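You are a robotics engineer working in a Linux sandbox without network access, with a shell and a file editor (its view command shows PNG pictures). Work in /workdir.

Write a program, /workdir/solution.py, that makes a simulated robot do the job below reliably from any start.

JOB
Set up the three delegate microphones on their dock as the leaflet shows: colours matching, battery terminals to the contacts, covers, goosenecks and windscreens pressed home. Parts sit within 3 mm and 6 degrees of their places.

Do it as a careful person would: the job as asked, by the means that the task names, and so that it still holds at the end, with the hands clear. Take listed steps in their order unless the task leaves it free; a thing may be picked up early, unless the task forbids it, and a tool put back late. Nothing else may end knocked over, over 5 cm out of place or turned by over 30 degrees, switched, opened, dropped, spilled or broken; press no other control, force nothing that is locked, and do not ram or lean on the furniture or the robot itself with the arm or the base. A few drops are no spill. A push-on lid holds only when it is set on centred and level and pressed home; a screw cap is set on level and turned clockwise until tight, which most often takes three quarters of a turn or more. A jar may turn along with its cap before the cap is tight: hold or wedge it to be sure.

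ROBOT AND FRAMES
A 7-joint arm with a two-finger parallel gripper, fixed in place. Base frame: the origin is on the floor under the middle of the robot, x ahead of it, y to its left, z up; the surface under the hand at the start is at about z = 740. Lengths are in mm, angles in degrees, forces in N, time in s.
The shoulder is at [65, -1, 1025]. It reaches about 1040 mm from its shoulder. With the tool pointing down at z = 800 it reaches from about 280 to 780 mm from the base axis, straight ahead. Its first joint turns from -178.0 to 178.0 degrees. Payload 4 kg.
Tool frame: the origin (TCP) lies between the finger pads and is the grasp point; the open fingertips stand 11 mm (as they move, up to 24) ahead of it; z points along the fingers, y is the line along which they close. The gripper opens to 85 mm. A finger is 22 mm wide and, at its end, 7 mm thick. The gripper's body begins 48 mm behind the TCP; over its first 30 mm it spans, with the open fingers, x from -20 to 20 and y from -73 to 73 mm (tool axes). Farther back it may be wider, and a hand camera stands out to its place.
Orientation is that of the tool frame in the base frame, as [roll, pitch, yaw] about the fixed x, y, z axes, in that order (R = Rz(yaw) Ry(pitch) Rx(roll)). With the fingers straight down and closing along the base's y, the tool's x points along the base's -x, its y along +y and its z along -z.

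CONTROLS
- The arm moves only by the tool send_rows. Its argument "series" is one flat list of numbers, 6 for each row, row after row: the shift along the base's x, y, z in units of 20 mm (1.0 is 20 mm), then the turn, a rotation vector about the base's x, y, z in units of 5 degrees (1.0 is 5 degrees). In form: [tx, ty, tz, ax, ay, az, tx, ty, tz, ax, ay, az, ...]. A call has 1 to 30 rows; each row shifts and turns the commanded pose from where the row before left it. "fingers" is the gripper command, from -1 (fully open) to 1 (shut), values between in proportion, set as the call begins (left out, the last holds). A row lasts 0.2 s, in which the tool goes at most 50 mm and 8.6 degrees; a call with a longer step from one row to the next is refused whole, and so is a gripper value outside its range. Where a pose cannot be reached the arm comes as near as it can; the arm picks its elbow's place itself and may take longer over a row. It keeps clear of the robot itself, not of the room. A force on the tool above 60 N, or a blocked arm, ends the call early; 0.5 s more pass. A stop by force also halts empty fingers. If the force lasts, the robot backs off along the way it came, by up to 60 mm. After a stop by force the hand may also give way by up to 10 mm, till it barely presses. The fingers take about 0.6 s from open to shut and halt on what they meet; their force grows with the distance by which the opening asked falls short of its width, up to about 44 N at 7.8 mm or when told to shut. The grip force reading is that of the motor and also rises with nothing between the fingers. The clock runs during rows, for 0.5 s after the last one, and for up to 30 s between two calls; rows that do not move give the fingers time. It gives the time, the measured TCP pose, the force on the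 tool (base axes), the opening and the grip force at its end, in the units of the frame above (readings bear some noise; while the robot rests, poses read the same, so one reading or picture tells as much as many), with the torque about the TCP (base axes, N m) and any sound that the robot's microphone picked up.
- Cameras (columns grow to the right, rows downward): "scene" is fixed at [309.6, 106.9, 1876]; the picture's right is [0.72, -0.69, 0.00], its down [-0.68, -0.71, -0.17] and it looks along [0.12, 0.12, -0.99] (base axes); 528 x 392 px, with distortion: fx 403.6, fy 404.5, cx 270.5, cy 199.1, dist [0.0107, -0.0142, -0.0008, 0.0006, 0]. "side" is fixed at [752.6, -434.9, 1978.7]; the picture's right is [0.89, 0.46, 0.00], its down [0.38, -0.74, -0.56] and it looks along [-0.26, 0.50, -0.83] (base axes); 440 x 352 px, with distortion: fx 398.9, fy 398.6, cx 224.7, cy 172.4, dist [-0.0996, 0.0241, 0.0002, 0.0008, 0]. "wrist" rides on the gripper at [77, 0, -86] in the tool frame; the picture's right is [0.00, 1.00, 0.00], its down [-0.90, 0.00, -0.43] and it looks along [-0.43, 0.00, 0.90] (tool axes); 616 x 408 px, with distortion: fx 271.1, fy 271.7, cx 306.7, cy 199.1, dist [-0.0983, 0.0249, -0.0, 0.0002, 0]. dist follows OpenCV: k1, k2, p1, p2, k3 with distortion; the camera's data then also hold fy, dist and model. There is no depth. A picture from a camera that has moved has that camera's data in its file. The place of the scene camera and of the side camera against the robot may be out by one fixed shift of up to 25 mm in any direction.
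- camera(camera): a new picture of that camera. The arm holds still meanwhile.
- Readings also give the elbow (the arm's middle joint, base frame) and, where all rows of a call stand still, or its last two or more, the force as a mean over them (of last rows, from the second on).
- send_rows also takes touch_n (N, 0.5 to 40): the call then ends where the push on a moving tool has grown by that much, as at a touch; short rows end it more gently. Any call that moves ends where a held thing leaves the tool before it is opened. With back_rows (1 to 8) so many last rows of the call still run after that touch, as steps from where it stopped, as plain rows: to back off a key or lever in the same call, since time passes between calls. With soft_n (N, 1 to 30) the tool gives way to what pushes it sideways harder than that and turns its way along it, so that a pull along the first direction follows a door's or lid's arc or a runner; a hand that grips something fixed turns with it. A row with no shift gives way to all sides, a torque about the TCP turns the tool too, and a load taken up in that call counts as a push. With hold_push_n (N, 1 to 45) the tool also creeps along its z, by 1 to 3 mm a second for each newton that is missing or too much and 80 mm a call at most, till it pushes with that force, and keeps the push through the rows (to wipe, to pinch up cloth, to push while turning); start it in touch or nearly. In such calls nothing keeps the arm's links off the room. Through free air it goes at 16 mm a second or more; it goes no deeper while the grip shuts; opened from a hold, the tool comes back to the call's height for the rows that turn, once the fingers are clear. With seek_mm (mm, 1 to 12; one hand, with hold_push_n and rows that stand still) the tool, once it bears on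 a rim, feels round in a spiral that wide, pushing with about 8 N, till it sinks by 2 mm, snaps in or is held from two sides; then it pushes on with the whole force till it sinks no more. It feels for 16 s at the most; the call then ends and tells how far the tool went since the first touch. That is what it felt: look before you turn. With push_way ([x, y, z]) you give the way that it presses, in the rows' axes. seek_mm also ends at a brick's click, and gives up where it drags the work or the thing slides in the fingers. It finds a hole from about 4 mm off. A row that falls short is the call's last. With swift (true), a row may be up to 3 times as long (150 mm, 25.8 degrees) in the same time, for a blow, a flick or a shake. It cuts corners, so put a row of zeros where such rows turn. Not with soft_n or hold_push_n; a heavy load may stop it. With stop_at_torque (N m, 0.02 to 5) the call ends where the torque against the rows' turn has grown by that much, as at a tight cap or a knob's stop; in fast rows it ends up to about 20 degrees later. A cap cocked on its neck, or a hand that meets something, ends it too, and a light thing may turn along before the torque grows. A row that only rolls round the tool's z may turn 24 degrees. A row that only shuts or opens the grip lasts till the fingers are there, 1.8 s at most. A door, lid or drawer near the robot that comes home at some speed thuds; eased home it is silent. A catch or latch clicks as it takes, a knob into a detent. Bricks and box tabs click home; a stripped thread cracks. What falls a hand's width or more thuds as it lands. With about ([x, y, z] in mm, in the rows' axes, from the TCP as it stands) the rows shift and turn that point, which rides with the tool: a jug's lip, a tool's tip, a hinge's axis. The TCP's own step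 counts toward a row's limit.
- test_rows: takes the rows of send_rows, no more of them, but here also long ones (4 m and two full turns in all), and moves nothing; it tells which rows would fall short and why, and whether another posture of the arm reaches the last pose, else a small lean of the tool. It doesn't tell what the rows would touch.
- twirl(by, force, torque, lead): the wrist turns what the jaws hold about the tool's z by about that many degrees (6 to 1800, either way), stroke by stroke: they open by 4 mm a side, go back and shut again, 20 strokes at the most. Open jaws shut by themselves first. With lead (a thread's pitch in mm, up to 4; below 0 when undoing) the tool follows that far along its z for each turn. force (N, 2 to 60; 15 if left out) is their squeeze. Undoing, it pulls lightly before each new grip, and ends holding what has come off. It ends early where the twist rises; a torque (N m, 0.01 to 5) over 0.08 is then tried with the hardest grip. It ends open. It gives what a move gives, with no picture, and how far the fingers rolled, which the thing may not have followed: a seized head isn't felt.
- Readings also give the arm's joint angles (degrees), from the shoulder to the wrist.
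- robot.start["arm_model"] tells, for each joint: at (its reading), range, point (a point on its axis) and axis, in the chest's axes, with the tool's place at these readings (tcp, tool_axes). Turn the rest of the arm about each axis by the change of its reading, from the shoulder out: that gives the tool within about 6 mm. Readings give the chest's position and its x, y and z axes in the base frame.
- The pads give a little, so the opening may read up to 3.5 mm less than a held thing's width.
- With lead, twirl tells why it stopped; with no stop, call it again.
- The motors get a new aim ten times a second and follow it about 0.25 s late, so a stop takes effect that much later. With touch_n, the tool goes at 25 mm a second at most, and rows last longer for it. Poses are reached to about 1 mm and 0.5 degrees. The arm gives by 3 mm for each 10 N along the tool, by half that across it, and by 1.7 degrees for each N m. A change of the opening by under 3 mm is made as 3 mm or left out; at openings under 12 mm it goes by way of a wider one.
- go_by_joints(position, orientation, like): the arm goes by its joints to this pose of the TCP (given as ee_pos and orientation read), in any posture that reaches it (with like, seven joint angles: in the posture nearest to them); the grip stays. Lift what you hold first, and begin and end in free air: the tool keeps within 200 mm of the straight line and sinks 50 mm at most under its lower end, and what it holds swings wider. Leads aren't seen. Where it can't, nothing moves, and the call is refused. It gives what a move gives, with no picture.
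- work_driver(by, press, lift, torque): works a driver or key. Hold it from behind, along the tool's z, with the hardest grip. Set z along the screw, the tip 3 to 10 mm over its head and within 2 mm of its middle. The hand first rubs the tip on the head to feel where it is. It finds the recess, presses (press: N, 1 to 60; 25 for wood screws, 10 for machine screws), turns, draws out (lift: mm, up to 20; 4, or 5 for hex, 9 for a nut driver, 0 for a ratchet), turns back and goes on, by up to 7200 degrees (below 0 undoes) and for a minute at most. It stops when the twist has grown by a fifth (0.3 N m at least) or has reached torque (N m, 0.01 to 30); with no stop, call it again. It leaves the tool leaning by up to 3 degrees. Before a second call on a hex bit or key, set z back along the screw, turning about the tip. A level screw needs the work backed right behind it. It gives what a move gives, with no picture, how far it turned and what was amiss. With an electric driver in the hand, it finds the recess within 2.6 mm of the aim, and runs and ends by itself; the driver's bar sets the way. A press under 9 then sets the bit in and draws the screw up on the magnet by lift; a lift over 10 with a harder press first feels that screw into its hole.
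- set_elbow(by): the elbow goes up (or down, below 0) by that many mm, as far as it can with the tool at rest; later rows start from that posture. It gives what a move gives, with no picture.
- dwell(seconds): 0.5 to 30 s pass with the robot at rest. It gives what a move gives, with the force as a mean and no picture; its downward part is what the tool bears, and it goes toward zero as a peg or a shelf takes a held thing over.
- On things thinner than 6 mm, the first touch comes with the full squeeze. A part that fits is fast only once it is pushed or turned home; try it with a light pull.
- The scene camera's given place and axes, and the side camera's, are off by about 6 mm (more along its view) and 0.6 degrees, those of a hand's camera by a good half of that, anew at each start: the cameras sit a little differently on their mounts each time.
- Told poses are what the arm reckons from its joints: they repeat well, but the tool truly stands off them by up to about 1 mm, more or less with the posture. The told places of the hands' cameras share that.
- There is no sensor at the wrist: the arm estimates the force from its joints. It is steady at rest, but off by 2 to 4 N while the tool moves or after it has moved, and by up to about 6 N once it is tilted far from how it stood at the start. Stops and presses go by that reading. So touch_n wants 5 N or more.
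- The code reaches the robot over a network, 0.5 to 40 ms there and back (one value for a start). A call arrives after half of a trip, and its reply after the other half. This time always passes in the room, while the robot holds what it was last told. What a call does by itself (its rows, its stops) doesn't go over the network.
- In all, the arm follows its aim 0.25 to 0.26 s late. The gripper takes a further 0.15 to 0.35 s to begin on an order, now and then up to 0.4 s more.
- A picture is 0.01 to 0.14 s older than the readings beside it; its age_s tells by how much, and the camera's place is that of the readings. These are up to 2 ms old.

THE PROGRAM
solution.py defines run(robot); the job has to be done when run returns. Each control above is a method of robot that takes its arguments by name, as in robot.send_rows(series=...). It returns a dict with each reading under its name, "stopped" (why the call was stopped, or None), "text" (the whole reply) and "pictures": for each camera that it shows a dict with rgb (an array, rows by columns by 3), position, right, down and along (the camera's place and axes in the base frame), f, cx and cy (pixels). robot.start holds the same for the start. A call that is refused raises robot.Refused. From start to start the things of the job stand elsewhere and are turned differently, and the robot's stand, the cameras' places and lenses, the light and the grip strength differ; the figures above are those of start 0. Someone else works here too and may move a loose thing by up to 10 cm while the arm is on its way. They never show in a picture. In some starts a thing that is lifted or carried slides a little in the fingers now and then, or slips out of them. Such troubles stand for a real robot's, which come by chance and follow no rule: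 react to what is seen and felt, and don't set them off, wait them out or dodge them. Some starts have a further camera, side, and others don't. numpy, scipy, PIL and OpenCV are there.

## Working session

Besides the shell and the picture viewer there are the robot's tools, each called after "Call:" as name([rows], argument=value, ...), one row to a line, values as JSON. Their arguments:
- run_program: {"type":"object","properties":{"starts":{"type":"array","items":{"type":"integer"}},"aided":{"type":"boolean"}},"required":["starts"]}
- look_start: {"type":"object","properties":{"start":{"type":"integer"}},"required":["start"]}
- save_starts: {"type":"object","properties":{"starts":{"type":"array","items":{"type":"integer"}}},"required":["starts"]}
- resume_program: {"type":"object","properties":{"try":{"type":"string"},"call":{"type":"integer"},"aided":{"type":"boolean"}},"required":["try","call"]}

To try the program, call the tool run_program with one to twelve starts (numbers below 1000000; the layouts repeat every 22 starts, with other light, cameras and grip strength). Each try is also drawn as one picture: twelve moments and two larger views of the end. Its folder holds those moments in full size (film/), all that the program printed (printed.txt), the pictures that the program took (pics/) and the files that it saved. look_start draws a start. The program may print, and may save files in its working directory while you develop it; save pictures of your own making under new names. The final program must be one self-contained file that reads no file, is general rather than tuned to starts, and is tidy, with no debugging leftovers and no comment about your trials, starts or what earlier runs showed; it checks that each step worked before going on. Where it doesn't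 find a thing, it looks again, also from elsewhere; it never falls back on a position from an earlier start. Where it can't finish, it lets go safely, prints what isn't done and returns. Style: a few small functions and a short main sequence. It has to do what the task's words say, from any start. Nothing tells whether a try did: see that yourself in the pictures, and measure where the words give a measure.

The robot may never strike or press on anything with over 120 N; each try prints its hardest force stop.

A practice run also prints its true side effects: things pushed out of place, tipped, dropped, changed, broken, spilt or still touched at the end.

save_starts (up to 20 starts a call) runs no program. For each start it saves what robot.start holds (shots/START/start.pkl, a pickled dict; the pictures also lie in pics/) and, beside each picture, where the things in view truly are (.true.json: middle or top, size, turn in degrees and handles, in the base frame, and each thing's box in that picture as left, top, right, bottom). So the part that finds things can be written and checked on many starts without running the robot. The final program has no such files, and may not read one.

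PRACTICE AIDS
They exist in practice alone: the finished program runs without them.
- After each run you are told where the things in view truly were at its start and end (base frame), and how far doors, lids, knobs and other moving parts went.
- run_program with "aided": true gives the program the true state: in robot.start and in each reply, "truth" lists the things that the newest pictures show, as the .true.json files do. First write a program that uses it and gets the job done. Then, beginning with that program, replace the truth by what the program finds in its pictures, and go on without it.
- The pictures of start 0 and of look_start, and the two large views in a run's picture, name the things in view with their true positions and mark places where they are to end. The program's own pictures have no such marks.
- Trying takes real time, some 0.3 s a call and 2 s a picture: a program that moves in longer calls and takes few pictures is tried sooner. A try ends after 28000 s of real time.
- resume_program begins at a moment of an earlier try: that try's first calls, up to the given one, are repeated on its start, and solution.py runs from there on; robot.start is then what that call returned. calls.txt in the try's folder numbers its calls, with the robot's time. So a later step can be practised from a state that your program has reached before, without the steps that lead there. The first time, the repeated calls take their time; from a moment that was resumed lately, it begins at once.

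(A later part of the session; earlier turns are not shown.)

```bash
cd /workdir; ls; wc -l src/*.py; cat mk.sh; cat dev/ed.py; cat src/a_geom.py src/b_models.py
```

```text
dev
keep
mk.sh
pics
runs
shots
solution.py
src
start0
tab.py
v
   71 src/a_geom.py
  176 src/b_models.py
  176 src/c_vision.py
  214 src/d_search.py
  121 src/e_plan.py
  264 src/f_grasp.py
  139 src/g_arm.py
  170 src/h_survey.py
  301 src/i_job.py
 1632 total
#!/bin/bash
# mk.sh: final build; mk.sh dev [extra files]: with logging
cd /workdir; if [ "$1" = dev ]; then shift; cat src/*.py dev/wrap.py "$@" > solution.py; else cat src/*.py > solution.py; fi; python -c "import ast;ast.parse(open('solution.py').read())"; wc -l solution.py
def sub(f,a,b):
    s=open(f).read(); assert s.count(a)==1,(f,a,s.count(a)); open(f,'w').write(s.replace(a,b))
def func(f,name,new):
    import re
    s=open(f).read(); a=s.index('def '+name+'('); m=re.search(r'\n\n\n',s[a:]); b=a+m.start() if m else len(s)
    open(f,'w').write(s[:a]+new.strip('\n')+(s[b:] if m else '\n'))
"""Sets up three delegate microphones on their dock, guided by the wrist camera.

Every part has a model made of painted convex pieces. The models are fitted to the edges in the
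pictures, on the table as well as in the hand, and they also serve to plan grasps and paths.
Lengths are in mm, angles in degrees, forces in N; poses are 4 x 4 matrices in the base frame.
"""
import copy
import itertools
from collections import namedtuple
from contextlib import suppress

import cv2
import numpy as np
from numpy.linalg import inv, norm
from scipy.spatial import ConvexHull
from scipy.spatial.transform import Rotation

TABLE = 740.0
COLOURS = ('red', 'green', 'blue')


class Trouble(Exception):
    """A step did not go as planned."""


class OutOfReach(Trouble):
    """The arm can't get to a place."""


# ---------------------------------------------------------------- poses

def motion(vector):
    """The pose given by a shift and a rotation vector."""
    pose = np.eye(4)
    pose[:3, :3] = cv2.Rodrigues(np.radians(np.array(vector[3:], float)))[0]
    pose[:3, 3] = vector[:3]
    return pose


def frame(x=0, y=0, z=0, roll=0, pitch=0, yaw=0):
    return motion([x, y, z, 0, 0, yaw]) @ motion([0, 0, 0, 0, pitch, 0]) @ motion([0, 0, 0, roll, 0, 0])


def apply(pose, points):
    return np.asarray(points, float) @ pose[:3, :3].T + pose[:3, 3]


def step_between(start, end):
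    """Shift and rotation vector, in base axes, that lead from one pose to another."""
    turn = Rotation.from_matrix(end[:3, :3] @ start[:3, :3].T).as_rotvec(degrees=True)
    return np.r_[end[:3, 3] - start[:3, 3], turn]


def stepped(pose, step):
    """The pose after a shift and a turn about its own origin, both in base axes."""
    result = motion(step)
    result[:3, :3] = result[:3, :3] @ pose[:3, :3]
    result[:3, 3] += pose[:3, 3]
    return result


def raised(pose, height):
    return frame(z=height) @ pose


def heading(vector):
    return np.degrees(np.arctan2(vector[1], vector[0]))


def angle(a, b):
    return np.degrees(np.arccos(np.clip(np.dot(a, b) / (norm(a) * norm(b)), -1, 1)))


# ---------------------------------------------------------------- models

HUES = {'red': 3, 'green': 205, 'blue': 125, 'purple': 69, 'wood': -54}
PAINTS = list(HUES) + ['pale', 'dark', 'dull', 'plain']


def block(width, length, bottom, top, x=0, y=0):
    return np.array(list(itertools.product((x - width / 2, x + width / 2),
                                           (y - length / 2, y + length / 2), (bottom, top))), float)


def patch(width, length, height, x=0, y=0):
    return block(width, length, height - 0.05, height, x, y)


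def turned(*rings, y=0):
    """A body of revolution about the z axis, from (radius, height) pairs."""
    around = np.linspace(0, 2 * np.pi, 28, endpoint=False)
    return np.array([(r * np.cos(a), y + r * np.sin(a), z) for r, z in rings for a in around])


def rounded(corners, radius):
    """A block with its edges rounded off."""
    ways = np.array([w for w in itertools.product((-1, 0, 1), repeat=3) if any(w)], float)
    inner = corners - radius * np.sign(corners - corners.mean(0))
    return (inner[:, None] + radius * ways / norm(ways, axis=1)[:, None]).reshape(-1, 3)


def edge_samples(hull):
    """Points along the edges of a convex hull: point, direction and the normals of both faces."""
    spacing = max(1.2, np.ptp(hull.points, axis=0).max() / 30)
    normals, samples = hull.equations[:, :3], []
    for face, others in enumerate(hull.neighbors):
        for corner, other in enumerate(others):
            if other > face and normals[face] @ normals[other] < 0.9999:
                a, b = hull.points[np.delete(hull.simplices[face], corner)]
                count = int(norm(b - a) / spacing + 0.85)
                samples += [(a + (b - a) * (i + 0.5) / count, (b - a) / norm(b - a), normals[face], normals[other])
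                            for i in range(count)]
    return np.array(samples)


class Shape:
    """Convex pieces, each given as (corner points, paint)."""

    def __init__(self, pieces):
        hulls = [ConvexHull(points) for points, _ in pieces]
        edges = [edge_samples(hull) for hull in hulls]
        self.edges = np.concatenate(edges)
        counts, flat = [len(e) for e in edges], [hull.volume < 0.2 * hull.area for hull in hulls]
        self.paints = np.repeat([PAINTS.index(paint) for _, paint in pieces], counts)
        outward = np.repeat(flat, counts) * np.sign(self.edges[:, 0, 2] - 1)
        self.probes = self.edges[:, 0] + np.outer(outward, [0, 0, 4])  # patches may be sunk
        self.solids = [np.unique(hull.equations.round(4), axis=0) for hull, thin in zip(hulls, flat) if not thin]
        self.pieces = [hull.points[hull.vertices] for hull in hulls]
        corners = np.concatenate(self.pieces)
        self.corners = corners[ConvexHull(corners).vertices]
        box = np.c_[np.r_[np.eye(3), -np.eye(3)], np.r_[-corners.max(0), corners.min(0)]]
        self.bulk = np.r_[np.unique(ConvexHull(corners).equations.round(3), axis=0), box]
        self.centre, self.half = (corners.max(0) + corners.min(0)) / 2, np.ptp(corners, axis=0) / 2
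        self.mark = self.pieces[0].mean(0)
        self.paint = PAINTS.index(pieces[0][1])
        self.mark_size = np.sqrt(np.prod(np.sort(np.ptp(self.pieces[0], axis=0))[1:]))


BAYS = {'red': -95, 'green': 0, 'blue': 95}
FOAM_GRIP = 24.0  # a tighter grip pinches the windscreen's hole


def dock_pieces(_):
    return ([(patch(50, 11, 23.2, x, -78.5), colour) for colour, x in BAYS.items()]
            + [(block(290, 175, 0, 23), 'pale')]
            + [(patch(60.4 + 2 * lip, 142.4 + 2 * lip, 21 + lip, x, 4.5), 'plain')
               for x in BAYS.values() for lip in (0, 2)])


def rack_pieces(_):
    return [(block(210, 120, 0, 30), 'wood')]


def leaflet_pieces(_):
    slope = frame(roll=60, z=6)
    sheet = apply(slope, patch(410, 295, 0, 0, 147.5))
    drawings = [(apply(slope, patch(25, 65, 0.1, 102.4 + 37.2 * i, 43.8)), colour) for i, colour in enumerate(COLOURS)]
    return drawings + [(np.r_[sheet, sheet * [1, 1, 0]], 'pale')]


def unit_pieces(colour):
    return [(block(58, 140, 0, 35.7), colour), (block(34.2, 14, 35.6, 36.7, 0, -43.7), 'dull'),
            (patch(52.1, 63.1, 35.6, 0, 1.9), 'plain'), (patch(28.8, 50.7, 31.9, 0, 1.9), 'plain'),
            (patch(51, 4.9, 35.6, 0, -60.3), 'plain'), (turned((9.9, 35.9), (9.9, 36), y=52), 'dull'),
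            (turned((6.9, 36.3), (6.9, 36.4), y=52), 'plain')]


def battery_pieces(_):
    body = rounded(block(26.4, 44, 0, 17.6, 0, -2), 1.6)
    return [(np.maximum(body, [-99, 10.5, -99]), 'purple'), (np.minimum(body, [99, 10.5, 99]), 'pale')]


def cover_pieces(colour):
    return [(block(50, 61, 0, 3.5), colour), (rounded(block(8, 34, 2, 14.4), 1.6), 'dull')]


def gooseneck_pieces(colour):
    return [(turned((8.8, 23.7), (8.8, 47.7), (5.3, 55)), colour), (turned((6, 0), (6, 23.7)), 'plain'),
            (turned((3.8, 55), (3.8, 127)), 'dark'), (turned((3.8, 127), (7.35, 131), (7.35, 141)), colour),
            (turned((4.85, 141), (4.85, 162.5), (3.55, 164.7)), 'plain')]


def windscreen_pieces(colour):
    dome = [(12.8 * np.cos(a), 24 + 12.8 * np.sin(a)) for a in np.radians([0, 18, 36, 54, 72, 86])]
    return [(turned((11.2, 0.1), (12.8, 3.3), *dome), colour), (turned((5.9, 0.05), (5.9, 0.1)), 'plain')]


def plate_pieces(colour):
    return [(block(48, 3.2, 36, 44.2), colour), (block(48, 3.2, 0, 36), 'plain')]


def finger_reach(opening):
    """How far the fingertips stand ahead of the TCP."""
    return np.interp(opening, [0, 8, 26, 43, 64, 85], [23.9, 24.5, 24.0, 22.3, 17.9, 11.2])


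def hand_solids(opening):
    """The fingers and the palm in the tool frame, a little oversize, as they hide things from the camera."""
    tip, gap = finger_reach(opening), opening / 2
    outlines = [[(12, gap - 1, tip + 1), (12, gap + 8, tip + 1), (12, gap - 1, tip - 55), (12, gap + 8, tip - 55)],
                [(12, gap + 6, tip - 15), (12, gap + 14, tip - 17), (12, gap + 22, tip - 50), (12, gap + 2, tip - 55)],
                [(19, gap - 1, tip - 46), (15, gap + 27, tip - 47), (15, 68, -78), (20, 6, -80)]]
    pieces = [[(side * x, finger * y, z) for x, y, z in outline for side in (-1, 1)]
              for outline in outlines for finger in (-1, 1)]
    return [ConvexHull(points).equations for points in pieces + [block(62, 76, -130, -62)]]


class Thing:
    """A thing of the job, with its latest known pose. A part belongs on its `host`.

    `gripped` is how it looks between the fingers and `perched` how it looks when it lies on its host.
    `origin` is the pose from which it was last taken and `slot` its pose on the rack, if it came in there.
    """
    MODELS = {'dock': dock_pieces, 'rack': rack_pieces, 'leaflet': leaflet_pieces, 'unit': unit_pieces,
              'battery': battery_pieces, 'cover': cover_pieces, 'gooseneck': gooseneck_pieces,
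              'windscreen': windscreen_pieces, 'plate': plate_pieces}

    def __init__(self, kind, colour=None, host=None):
        self.kind, self.colour, self.host = kind, colour, host
        self.pieces = pieces = self.MODELS[kind](colour)
        self.shape = self.gripped = self.perched = Shape(pieces)
        if kind == 'windscreen':
            self.gripped = Shape([(points * [1, FOAM_GRIP / 25.4, 1], paint) for points, paint in pieces])
        if kind == 'gooseneck':  # over its unit, it is the foot of the dark neck that stands out
            self.gripped = Shape(pieces[:1] + pieces[2:] + 3 * [(turned((3.8, 55), (3.8, 58)), 'dark')])
        if kind == 'plate':  # on its unit, it is the white face that stands out
            self.perched = Shape([(pieces[1][0], 'pale'), pieces[0]])
        self.pose, self.origin, self.slot, self.found_at = None, None, None, None
        self.lost, self.done, self.failed_grasps, self.insertions = False, False, [], 0

    def __str__(self):
        return f'{self.kind} ({self.colour})' if self.colour else self.kind

    @property
    def centre(self):
        return apply(self.pose, self.shape.centre)


def besides(things, *left_out):
    """The things whose place is known, but for some."""
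    return [thing for thing in things if thing.pose is not None and thing not in left_out]


def around(part, things):
    """The things that may hide a part; a battery shows even when it has sunk into a unit."""
    return [thing for thing in besides(things, part)
            if not thing.lost and (part.kind, thing.kind) != ('battery', 'unit')]
```

```bash
cd /workdir; cat src/c_vision.py src/d_search.py
```

```text
# ---------------------------------------------------------------- pictures

def paint_maps(rgb):
    """How much each pixel looks like each of PAINTS, from 0 to 1."""
    smooth = cv2.GaussianBlur(rgb, (0, 0), 0.7)
    level = np.log(smooth + 10)
    a, b = level[..., 0] - level[..., 1] + 0.03, level[..., 2] - level[..., 1] + 0.05
    maps = []
    for hue in np.radians(list(HUES.values())):
        along, across = a * np.cos(hue) + b * np.sin(hue), np.abs(b * np.cos(hue) - a * np.sin(hue))
        maps.append(np.clip((along - 1.2 * across - 0.12) / 0.16, 0, 1))
    grey = np.clip((0.4 - np.hypot(a, b)) / 0.2, 0, 1)
    dark, dull = np.clip((110 - smooth.max(2)) / 70, 0, 1), np.clip(1 - np.ptp(smooth, axis=2) / 70, 0, 1)
    maps += [grey * (1 - dark ** 2) * np.clip((b + 0.15) / 0.25, 0, 1), dark, dull, 0 * dark]
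    return np.dstack(maps).astype(np.float32)


class View:
    """A wrist picture. `mount` corrects the told place of the camera; it is shared by all views."""
    mount = np.eye(4)

    def __init__(self, picture, tool, opening):
        left, _, right = np.linalg.svd(np.array([picture['right'], picture['down'], picture['along']]).T)
        self.told = frame(*picture['position'])
        self.told[:3, :3] = left @ right
        self.tool, self.hand = tool, hand_solids(opening)
        self.focal = np.array([picture['f'], picture.get('fy', picture['f'])])
        self.middle = np.array([picture['cx'], picture['cy']])
        self.lens = np.array(picture.get('dist', [0] * 5), float)
        self.rgb = cv2.GaussianBlur(np.float32(picture['rgb']), (0, 0), 0.5)
        self.maps = paint_maps(np.float32(picture['rgb']))
        self.size = np.array(self.rgb.shape[1::-1])

    @property
    def camera(self):
        return self.told @ View.mount

    def pixels(self, points):
        """Where points of the camera frame show; those far out of view come out far off the picture."""
        flat = np.clip(points[..., :2] / np.maximum(points[..., 2:], 1e-3), -3, 3)
        (k1, k2), skew = self.lens[:2], self.lens[3:1:-1]
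        r2 = np.sum(flat ** 2, -1, keepdims=True)
        flat = flat * (1 + k1 * r2 + k2 * r2 ** 2 + 2 * (flat @ skew)[..., None]) + r2 * skew
        return flat * self.focal + self.middle

    def project(self, points):
        return self.pixels(apply(inv(self.camera), points))

    def on_level(self, pixels, height):
        """The points at a given height that show at these pixels."""
        flat = ((np.array(pixels, float) - self.middle) / self.focal).reshape(-1, 1, 2)
        flat = cv2.undistortPoints(flat, np.eye(3), self.lens)[:, 0]
        rays = np.c_[flat, np.ones(len(flat))] @ self.camera[:3, :3].T
        eye = self.camera[:3, 3]
        return eye + rays * (height - eye[2]) / np.minimum(rays[:, 2:], -0.05)

    def contains(self, pixels, border=3):
        return np.all((pixels >= border) & (pixels < self.size - border), -1)

    def paint_at(self, pixels, paints):
        cells = np.clip(np.rint(pixels).astype(int), 0, self.size - 1)
        return self.maps[cells[..., 1], cells[..., 0], paints]

    def hidden(self, points, things):
        """Which points the hand or any of the things keeps from the camera."""
        eye = self.camera[:3, 3]
        result = blocked(eye, points, self.tool, self.hand)
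        for thing in things:
            result |= blocked(eye, points, thing.pose, thing.shape.solids)
        return result


def blocked(eye, points, pose, solids):
    """Which of the lines from the eye to the points pass through one of the convex solids."""
    to_local = inv(pose)
    eye, points = apply(to_local, eye), apply(to_local, points)
    result = np.zeros(len(points), bool)
    for planes in solids:
        start, rate = planes[:, :3] @ eye + planes[:, 3] + 0.4, (points - eye) @ planes[:, :3].T + 1e-9
        crossing = -start / rate
        result |= np.where(rate < 0, crossing, 0).max(1) < np.where(rate > 0, crossing, 1).min(1).clip(max=1)
    return result


Outline = namedtuple('Outline', 'points pixels normals paints')


def outline(shape, view, sight, others=None):
    """The edges of a shape as seen at `sight`, its pose in the camera frame; normals point outward.

    With `others`, what they, the hand or the shape itself hide is left out and creases are added.
    """
    eye = inv(sight)[:3, 3]
    points, ways, face1, face2 = shape.edges.transpose(1, 0, 2)
    front1, front2 = (np.sum(face * (eye - points), 1) > 0 for face in (face1, face2))
    rim = front1 != front2
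    keep = rim.copy()
    if others is not None:
        keep |= front1 & front2 & (np.sum(face1 * face2, 1) < 0.3)
        keep[keep] = view.contains(view.pixels(apply(sight, points[keep])))
        keep[keep] = ~blocked(eye, shape.probes[keep], np.eye(4), shape.solids)
        keep[keep] = ~view.hidden(apply(view.camera @ sight, points[keep]), others)
    points = points[keep]
    pixels = view.pixels(apply(sight, points))
    along = view.pixels(apply(sight, points + 0.1 * ways[keep])) - pixels
    normals = along[:, ::-1] * [1, -1] / (norm(along, axis=1)[:, None] + 1e-9)
    outward = view.pixels(apply(sight, points + 0.1 * (face1 + face2)[keep])) - pixels
    normals *= np.sign(np.sum(normals * outward, 1))[:, None]
    return Outline(points, pixels, normals, np.where(rim, shape.paints, PAINTS.index('plain'))[keep])


def contrast(view, line, margin, shifts=np.zeros((1, 2))):
    """How well the paints lie inside an outline and not outside it, for each shift of the outline."""
    pixels = line.pixels + shifts[:, None]
    drop = (view.paint_at(pixels - margin * line.normals, line.paints)
            - view.paint_at(pixels + margin * line.normals, line.paints)) * view.contains(pixels)
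    paints = set(line.paints) - {PAINTS.index('plain')}
    return sum(drop[:, line.paints == paint].mean(1) for paint in paints) / max(len(paints), 1) + 0 * shifts[:, 0]


def nearest_edges(view, line, reach):
    """For each outline point, the likeliest edge along its normal: pixel and confidence."""
    offsets = np.arange(-reach - 2, reach + 2.1, 0.5)
    spots = np.float32(line.pixels[:, None] + offsets[:, None] * line.normals[:, None])
    side = np.float32(line.normals[:, None, ::-1] * [1, -1])
    colours = sum(cv2.remap(view.rgb, spots + k * side, None, cv2.INTER_CUBIC) for k in (-1, 0, 1)) / 3
    slope = norm(colours[:, 4:] - colours[:, :-4], axis=2)[:, 1:-1]
    paint = view.paint_at(spots, line.paints[:, None])
    drop = (paint[:, :-8] - paint[:, 8:]).clip(0, 1)
    before, here, after, offsets = slope[:, :-2], slope[:, 1:-1], slope[:, 2:], offsets[4:-4]
    trust = np.tanh(here / 30) * (0.4 + 0.6 * drop) * ((here >= before) & (here >= after) & (here > 7))
    best = np.arange(len(spots)), np.argmax(trust * np.exp(-(offsets / reach) ** 2), 1)
    fine = 0.25 * (before - after)[best] / np.minimum((before - 2 * here + after)[best], -1e-6)
    return line.pixels + (offsets[best[1]] + fine.clip(-0.5, 0.5))[:, None] * line.normals, trust[best]


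def adjust(shape, views, sight, spread, others, reaches):
    """Find the numbers x for which the shape at sight(x, i) lies on the edges of each view i.

    `spread` tells how far each number may be from zero. Also gives the share of the outline that fits.
    """
    x, spread, support = np.zeros(len(spread)), np.array(spread, float), 0.0
    for reach in reaches:
        lines = [(i, outline(shape, view, sight(x, i), others)) for i, view in enumerate(views)]
        matches = [(i, line, *nearest_edges(views[i], line, reach)) for i, line in lines if len(line.points)]
        if not matches:
            return x, 0.0

        def misses(x):
            return np.concatenate([np.sum((views[i].pixels(apply(sight(x, i), line.points)) - edges) * line.normals, 1)
                                   for i, line, edges, _ in matches])

        trust = np.concatenate([match[3] for match in matches])
        miss = misses(x)
        slopes = np.array([(misses(x + nudge) - miss) / 0.01 for nudge in 0.01 * np.eye(len(x))]).T
        change = np.zeros(len(x))
        for _ in range(4):
            weights = trust / (1 + ((miss + slopes @ change) / (0.35 * reach)) ** 2) ** 2 * (1.5 / reach) ** 2
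            change = -np.linalg.solve(slopes.T @ (slopes * weights[:, None]) + np.diag(spread ** -2),
                                      slopes.T @ (weights * miss) + x / spread ** 2)
        x = x + change
        support = np.mean((trust > 0.12) & (np.abs(miss + slopes @ change) < 0.7))
    return x, support


def fit(shape, views, pose, spread, others, axes=None, reaches=(8, 5, 3, 2, 1.5, 1.5)):
    """The pose near `pose` that suits the views best, and its support.

    `spread` holds the likely shifts and turns about `axes`, by default the base axes at the shape's centre.
    """
    axes = frame(*apply(pose, shape.centre)) if axes is None else axes
    local, cameras = inv(axes) @ pose, [inv(view.camera) @ axes for view in views]
    x, support = adjust(shape, views, lambda x, i: cameras[i] @ motion(x) @ local, spread, others, reaches)
    return axes @ motion(x) @ local, support


# ---------------------------------------------------------------- finding things

FLAT, FREE = (10, 10, 0.3, 0.1, 0.1, 10), (10, 10, 10, 15, 15, 15)
SHIFTS = np.array(list(itertools.product(range(-5, 6), repeat=2)))


def stray_paint(thing, view, others):
    """A half-size map of where the thing's colour shows in spots of its size that no other thing accounts for."""
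    paint = view.maps[..., thing.shape.paint].copy()
    for other in others:
        alike = (other.shape.paints == thing.shape.paint) | (other.kind == 'leaflet')
        points = apply(inv(view.camera) @ other.pose, other.shape.edges[alike, 0])
        if np.any(points[:, 2] > 30):
            hull = cv2.convexHull(np.int32(view.pixels(points[points[:, 2] > 30])))
            cv2.polylines(cv2.fillConvexPoly(paint, hull, 0), [hull], True, 0, 5)
    paint = cv2.resize(paint, None, fx=0.5, fy=0.5, interpolation=cv2.INTER_AREA)
    size = thing.shape.mark_size * view.focal[0] / max(view.camera[2, 3] - TABLE - 15, 80)
    return cv2.GaussianBlur(paint, (0, 0), 0.16 * size) - cv2.GaussianBlur(paint, (0, 0), 0.4 * size)


def peaks(strength):
    """The peaks of a half-size map, as (strength, pixel)."""
    rows, columns = np.nonzero((strength == cv2.dilate(strength, np.ones((7, 7)))) & (strength > 0.06))
    return list(zip(strength[rows, columns], np.c_[columns, rows] * 2 + 0.5))


def best_first(rated):
    return sorted(rated, key=lambda item: -item[0])


def slide(shape, view, pose):
    """Slide the shape's outline about the picture; gives the best score and the pixel where its mark then is."""
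    place = apply(pose, shape.mark)
    stride = max(1.5, max(3, shape.mark_size / 12) * view.focal[0] / norm(place - view.camera[:3, 3]))
    line = outline(shape, view, inv(view.camera) @ pose)
    scores = contrast(view, Outline(*(part[::len(part) // 90 + 1] for part in line)), stride, stride * SHIFTS)
    return scores.max(), view.project(place) + stride * SHIFTS[scores.argmax()]


def headings(shape, rest, place):
    """A resting pose with its mark at a place, turned all the way round."""
    start = frame(*-apply(rest, shape.mark)) @ rest
    count = 24 + 2 * int(norm(shape.half) / 4)
    return [frame(*place, yaw=yaw) @ start for yaw in np.linspace(0, 360, count, endpoint=False)]


def likeness(shape, views, pose, others, bonus=0):
    """How clearly the shape's paints end at its outline, plus a bonus; a shape that is barely in view scores low."""
    total, weight = 0, 0.3
    for view in views:
        sight = inv(view.camera) @ pose
        line = outline(shape, view, sight, others)
        share = min(1, len(line.points) / max(len(outline(shape, view, sight).points), 1)) ** 2
        margin = 1.3 + 0.5 * view.focal[0] / max(norm(sight[:3, 3]), 100)
        total, weight = total + share * (contrast(view, line, margin)[0] + bonus), weight + share
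    return total / weight


Match = namedtuple('Match', 'score pose support')


def is_buried(shape, pose, others):
    """Whether a shape would lie within the table or another thing."""
    for other in others:
        planes = other.shape.bulk @ inv(other.pose)
        depth = -np.max(planes[planes[:, 2] > -0.5] @ np.r_[apply(pose, shape.centre), 1])
        if other.kind in ('dock', 'rack', 'leaflet', 'unit', 'battery') and depth > 0.3 * min(other.shape.half):
            return True
    return apply(pose, shape.corners)[:, 2].min() < TABLE - 5


def match(shape, views, guess, spread, others, reach=8):
    """Fit a shape near a guess and rate the result."""
    views = [view for view in views if view.contains(view.project(apply(guess, shape.centre)), -50)]
    pose, support = fit(shape, views, guess, spread, others, reaches=np.geomspace(reach + shape.mark_size / 20, 1.7, 6))
    score = 0 if is_buried(shape, pose, others) else support * likeness(shape, views, pose, others, 0.6)
    return Match(score, pose, support)


def search(thing, views, others, rest):
    """The matches of a thing that lies on the table in a given resting pose."""
    shape, tried, guesses = thing.shape, [], []
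    height = apply(rest, shape.mark)[2]
    spots = [(*peak, view) for view in views for peak in peaks(stray_paint(thing, view, others))]
    for _, pixel, view in best_first(spots):
        place = view.on_level(pixel, height)[0]
        fresh = sum(norm(place - other) < shape.mark_size / 2 for other in tried) < 2
        if fresh and len(tried) < 60 and norm(place - view.camera[:3, 3]) < 800:
            tried.append(place)
            found = best_first((*slide(shape, view, pose), pose) for pose in headings(shape, rest, place))
            rival = next(f for f in found if norm(step_between(found[0][2], f[2])[3:]) > 100)
            guesses += [(score, frame(*view.on_level(pixel, height)[0] - place) @ pose)
                        for score, pixel, pose in (found[0], rival)]
    return [match(shape, views, pose, FLAT, others, 4) for score, pose in best_first(guesses)[:12] if score > 0.2]


def sightings(thing, views, others):
    """The likeliest places in space at which the views agree on stray paint of the thing's colour."""
    maps, rated, places = [stray_paint(thing, view, others) for view in views], [], []
    for view, strength in zip(views, maps):
        for _, pixel in best_first(peaks(strength))[:8]:
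            ray = np.linspace(view.on_level(pixel, TABLE)[0], view.on_level(pixel, TABLE + 90)[0], 30)
            votes, voters = 0, 1
            for witness, marks in zip(views, maps):
                pixels = witness.project(ray)
                seen = witness.contains(pixels) & ~witness.hidden(ray, [])
                columns, rows = np.int32(pixels.T / 2) * seen
                votes, voters = votes + seen * np.sqrt(marks[rows, columns].clip(0)), voters + seen
            odds = votes / voters * np.exp(-norm((ray - thing.centre)[:, :2], axis=1) / 400)
            rated.append((odds.max(), ray[odds.argmax()]))
    for _, place in best_first(rated):
        if all(norm(place - other) > thing.shape.mark_size / 2 + 10 for other in places):
            places.append(place)
    return places[:4]


def meeting_point(views, pixels):
    """The point nearest to the lines of sight through one pixel of each view."""
    eyes = [view.camera[:3, 3] for view in views]
    rays = [view.on_level(pixel, TABLE)[0] - eye for view, pixel, eye in zip(views, pixels, eyes)]
    across = [np.eye(3) - np.outer(ray, ray) / (ray @ ray) for ray in rays]
    return np.linalg.solve(sum(across), sum(a @ eye for a, eye in zip(across, eyes)))


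def hunt(shape, views, others, place, attitudes):
    """The matches of a shape that lies in any of the attitudes, with its mark near a place."""
    found, guesses = [], []
    views = [view for view in views if view.contains(view.project(place)) and not view.hidden(place[None], [])[0]]
    views = sorted(views, key=lambda view: norm(view.camera[:3, 3] - place))[:3]
    if len(views) < 2:
        return []
    for pose in (pose for attitude in attitudes for pose in headings(shape, attitude, place)):
        scores, pixels = zip(*(slide(shape, view, pose) for view in views))
        found.append((np.mean(scores), pose, pixels))
    for _, pose, pixels in best_first(found):
        pose = frame(*meeting_point(views, pixels) - place) @ pose
        if (apply(pose, shape.corners)[:, 2].min() > TABLE - 12
                and all(norm(step_between(pose, other)[3:]) > 25 for other in guesses)):
            guesses.append(pose)
            if len(guesses) == 24:
                break
    return [match(shape, views, pose, FREE, others) for pose in guesses]


def look_alikes(part, views, others, pose):
    """The matches of a box-like part after quarter turns, by which its faces are easily taken for one another."""
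    pivot = frame(*part.shape.mark if part.kind == 'cover' else part.shape.centre)
    turns = [motion([0, 0, 0, *turn]) for turn in Rotation.create_group('O').as_rotvec(degrees=True)]
    return [match(part.shape, views, pose @ pivot @ turn @ inv(pivot), FREE, others) for turn in turns]


def right_side_up(battery, views, others):
    """The pose of a battery, rolled over if need be: its top differs from its bottom only by the print."""
    vote = 0
    for view, (side, height) in itertools.product(views, ((1, 17.6), (-1, 0))):
        spots = apply(battery.pose, [(x, y, height) for x in np.arange(-8, 8.1, 0.8) for y in np.arange(-3, 4.6, 0.8)])
        pixels = view.project(spots)
        facing = np.cos(np.radians(angle(side * battery.pose[:3, 2], view.camera[:3, 3] - spots.mean(0))))
        if facing > 0.3 and view.contains(pixels).all() and not view.hidden(spots, others).any():
            columns, rows = np.int32(pixels.T + 0.5)
            ink, paper = np.percentile(view.rgb[rows, columns].sum(1), [10, 85])
            vote += side * facing * np.clip(0.82 - ink / paper, -0.1, 0.1)
    return battery.pose @ frame(z=17.6, pitch=180) if vote < 0 else battery.pose


def calibrate(dock, views):
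    """Work out how the camera sits on the hand, from views of the dock taken all round."""
    axes = frame(*dock.centre)
    local, cameras = inv(axes) @ dock.pose, [inv(view.camera) @ axes for view in views]

    def sight(x, i):
        return inv(motion(x[:6] + x[12 + 6 * i:18 + 6 * i])) @ cameras[i] @ motion(x[6:12]) @ local

    spread = [4, 4, 4, 0.5, 0.5, 0.5, 8, 8, 0.3, 0.02, 0.02, 3] + [0.3, 0.3, 0.3, 0.1, 0.1, 0.1] * len(views)
    x, support = adjust(dock.shape, views, sight, spread, [], (12, 9, 6, 4, 3, 2, 1.5, 1.5))
    View.mount, dock.pose = View.mount @ motion(x[:6]), axes @ motion(x[6:12]) @ local
    return support


RACK_PITCH, RACK_SEATS = 68, {'gooseneck': frame(y=28, z=14.3), 'plate': frame(y=-35, z=16)}


def rack_guesses(rack, parts, views, others):
    """Poses at which the rack may stand, going by its wood and by any two goosenecks that stand upright."""
    seat = RACK_SEATS['gooseneck']
    feet = [found.pose[:2, 3] for part in parts if part.kind == 'gooseneck'
            for found in best_first(search(part, views, others, raised(seat, TABLE)))[:1]]
    guesses = [frame(*a, TABLE, yaw=heading(b - a)) @ frame(x, -seat[1, 3])
               for a, b in itertools.combinations(feet, 2) for x in (0, RACK_PITCH)]
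    guesses += [guess @ frame(y=2 * seat[1, 3]) for guess in guesses]
    found = [match(rack.shape, views, guess, FLAT, others, 2) for guess in guesses]
    return [f.pose @ frame(yaw=spin) for f in found + search(rack, views, others, resting(rack)) for spin in (0, 180)]


def spot_rack(rack, parts, views, others):
    """Find the rack by what stands in it, and work out which colour stands in which of its seats."""
    def best_order(pose, kind):
        own = [part for part in parts if part.kind == kind]
        seats = [pose @ frame(x=i * RACK_PITCH) @ RACK_SEATS[kind] for i in (-1, 0, 1)]
        scores = [[likeness(part.shape, views, seat, []) for seat in seats] for part in own]
        order = max(itertools.permutations(range(3)), key=lambda o: sum(s[i] for s, i in zip(scores, o)))
        return [(score[i], part, seats[i]) for score, part, i in zip(scores, own, order)]

    rated = []
    for pose in rack_guesses(rack, parts, views, others):
        seated = best_order(pose, 'gooseneck') + best_order(pose, 'plate')
        rated.append((np.mean([score for score, _, _ in seated]), pose, seated))
    for score, pose, seated in best_first(rated)[:1]:
        if score > 0.25:
            rack.pose = pose
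            for _, part, seat in seated:
                part.pose, part.slot = seat, inv(pose) @ seat
```

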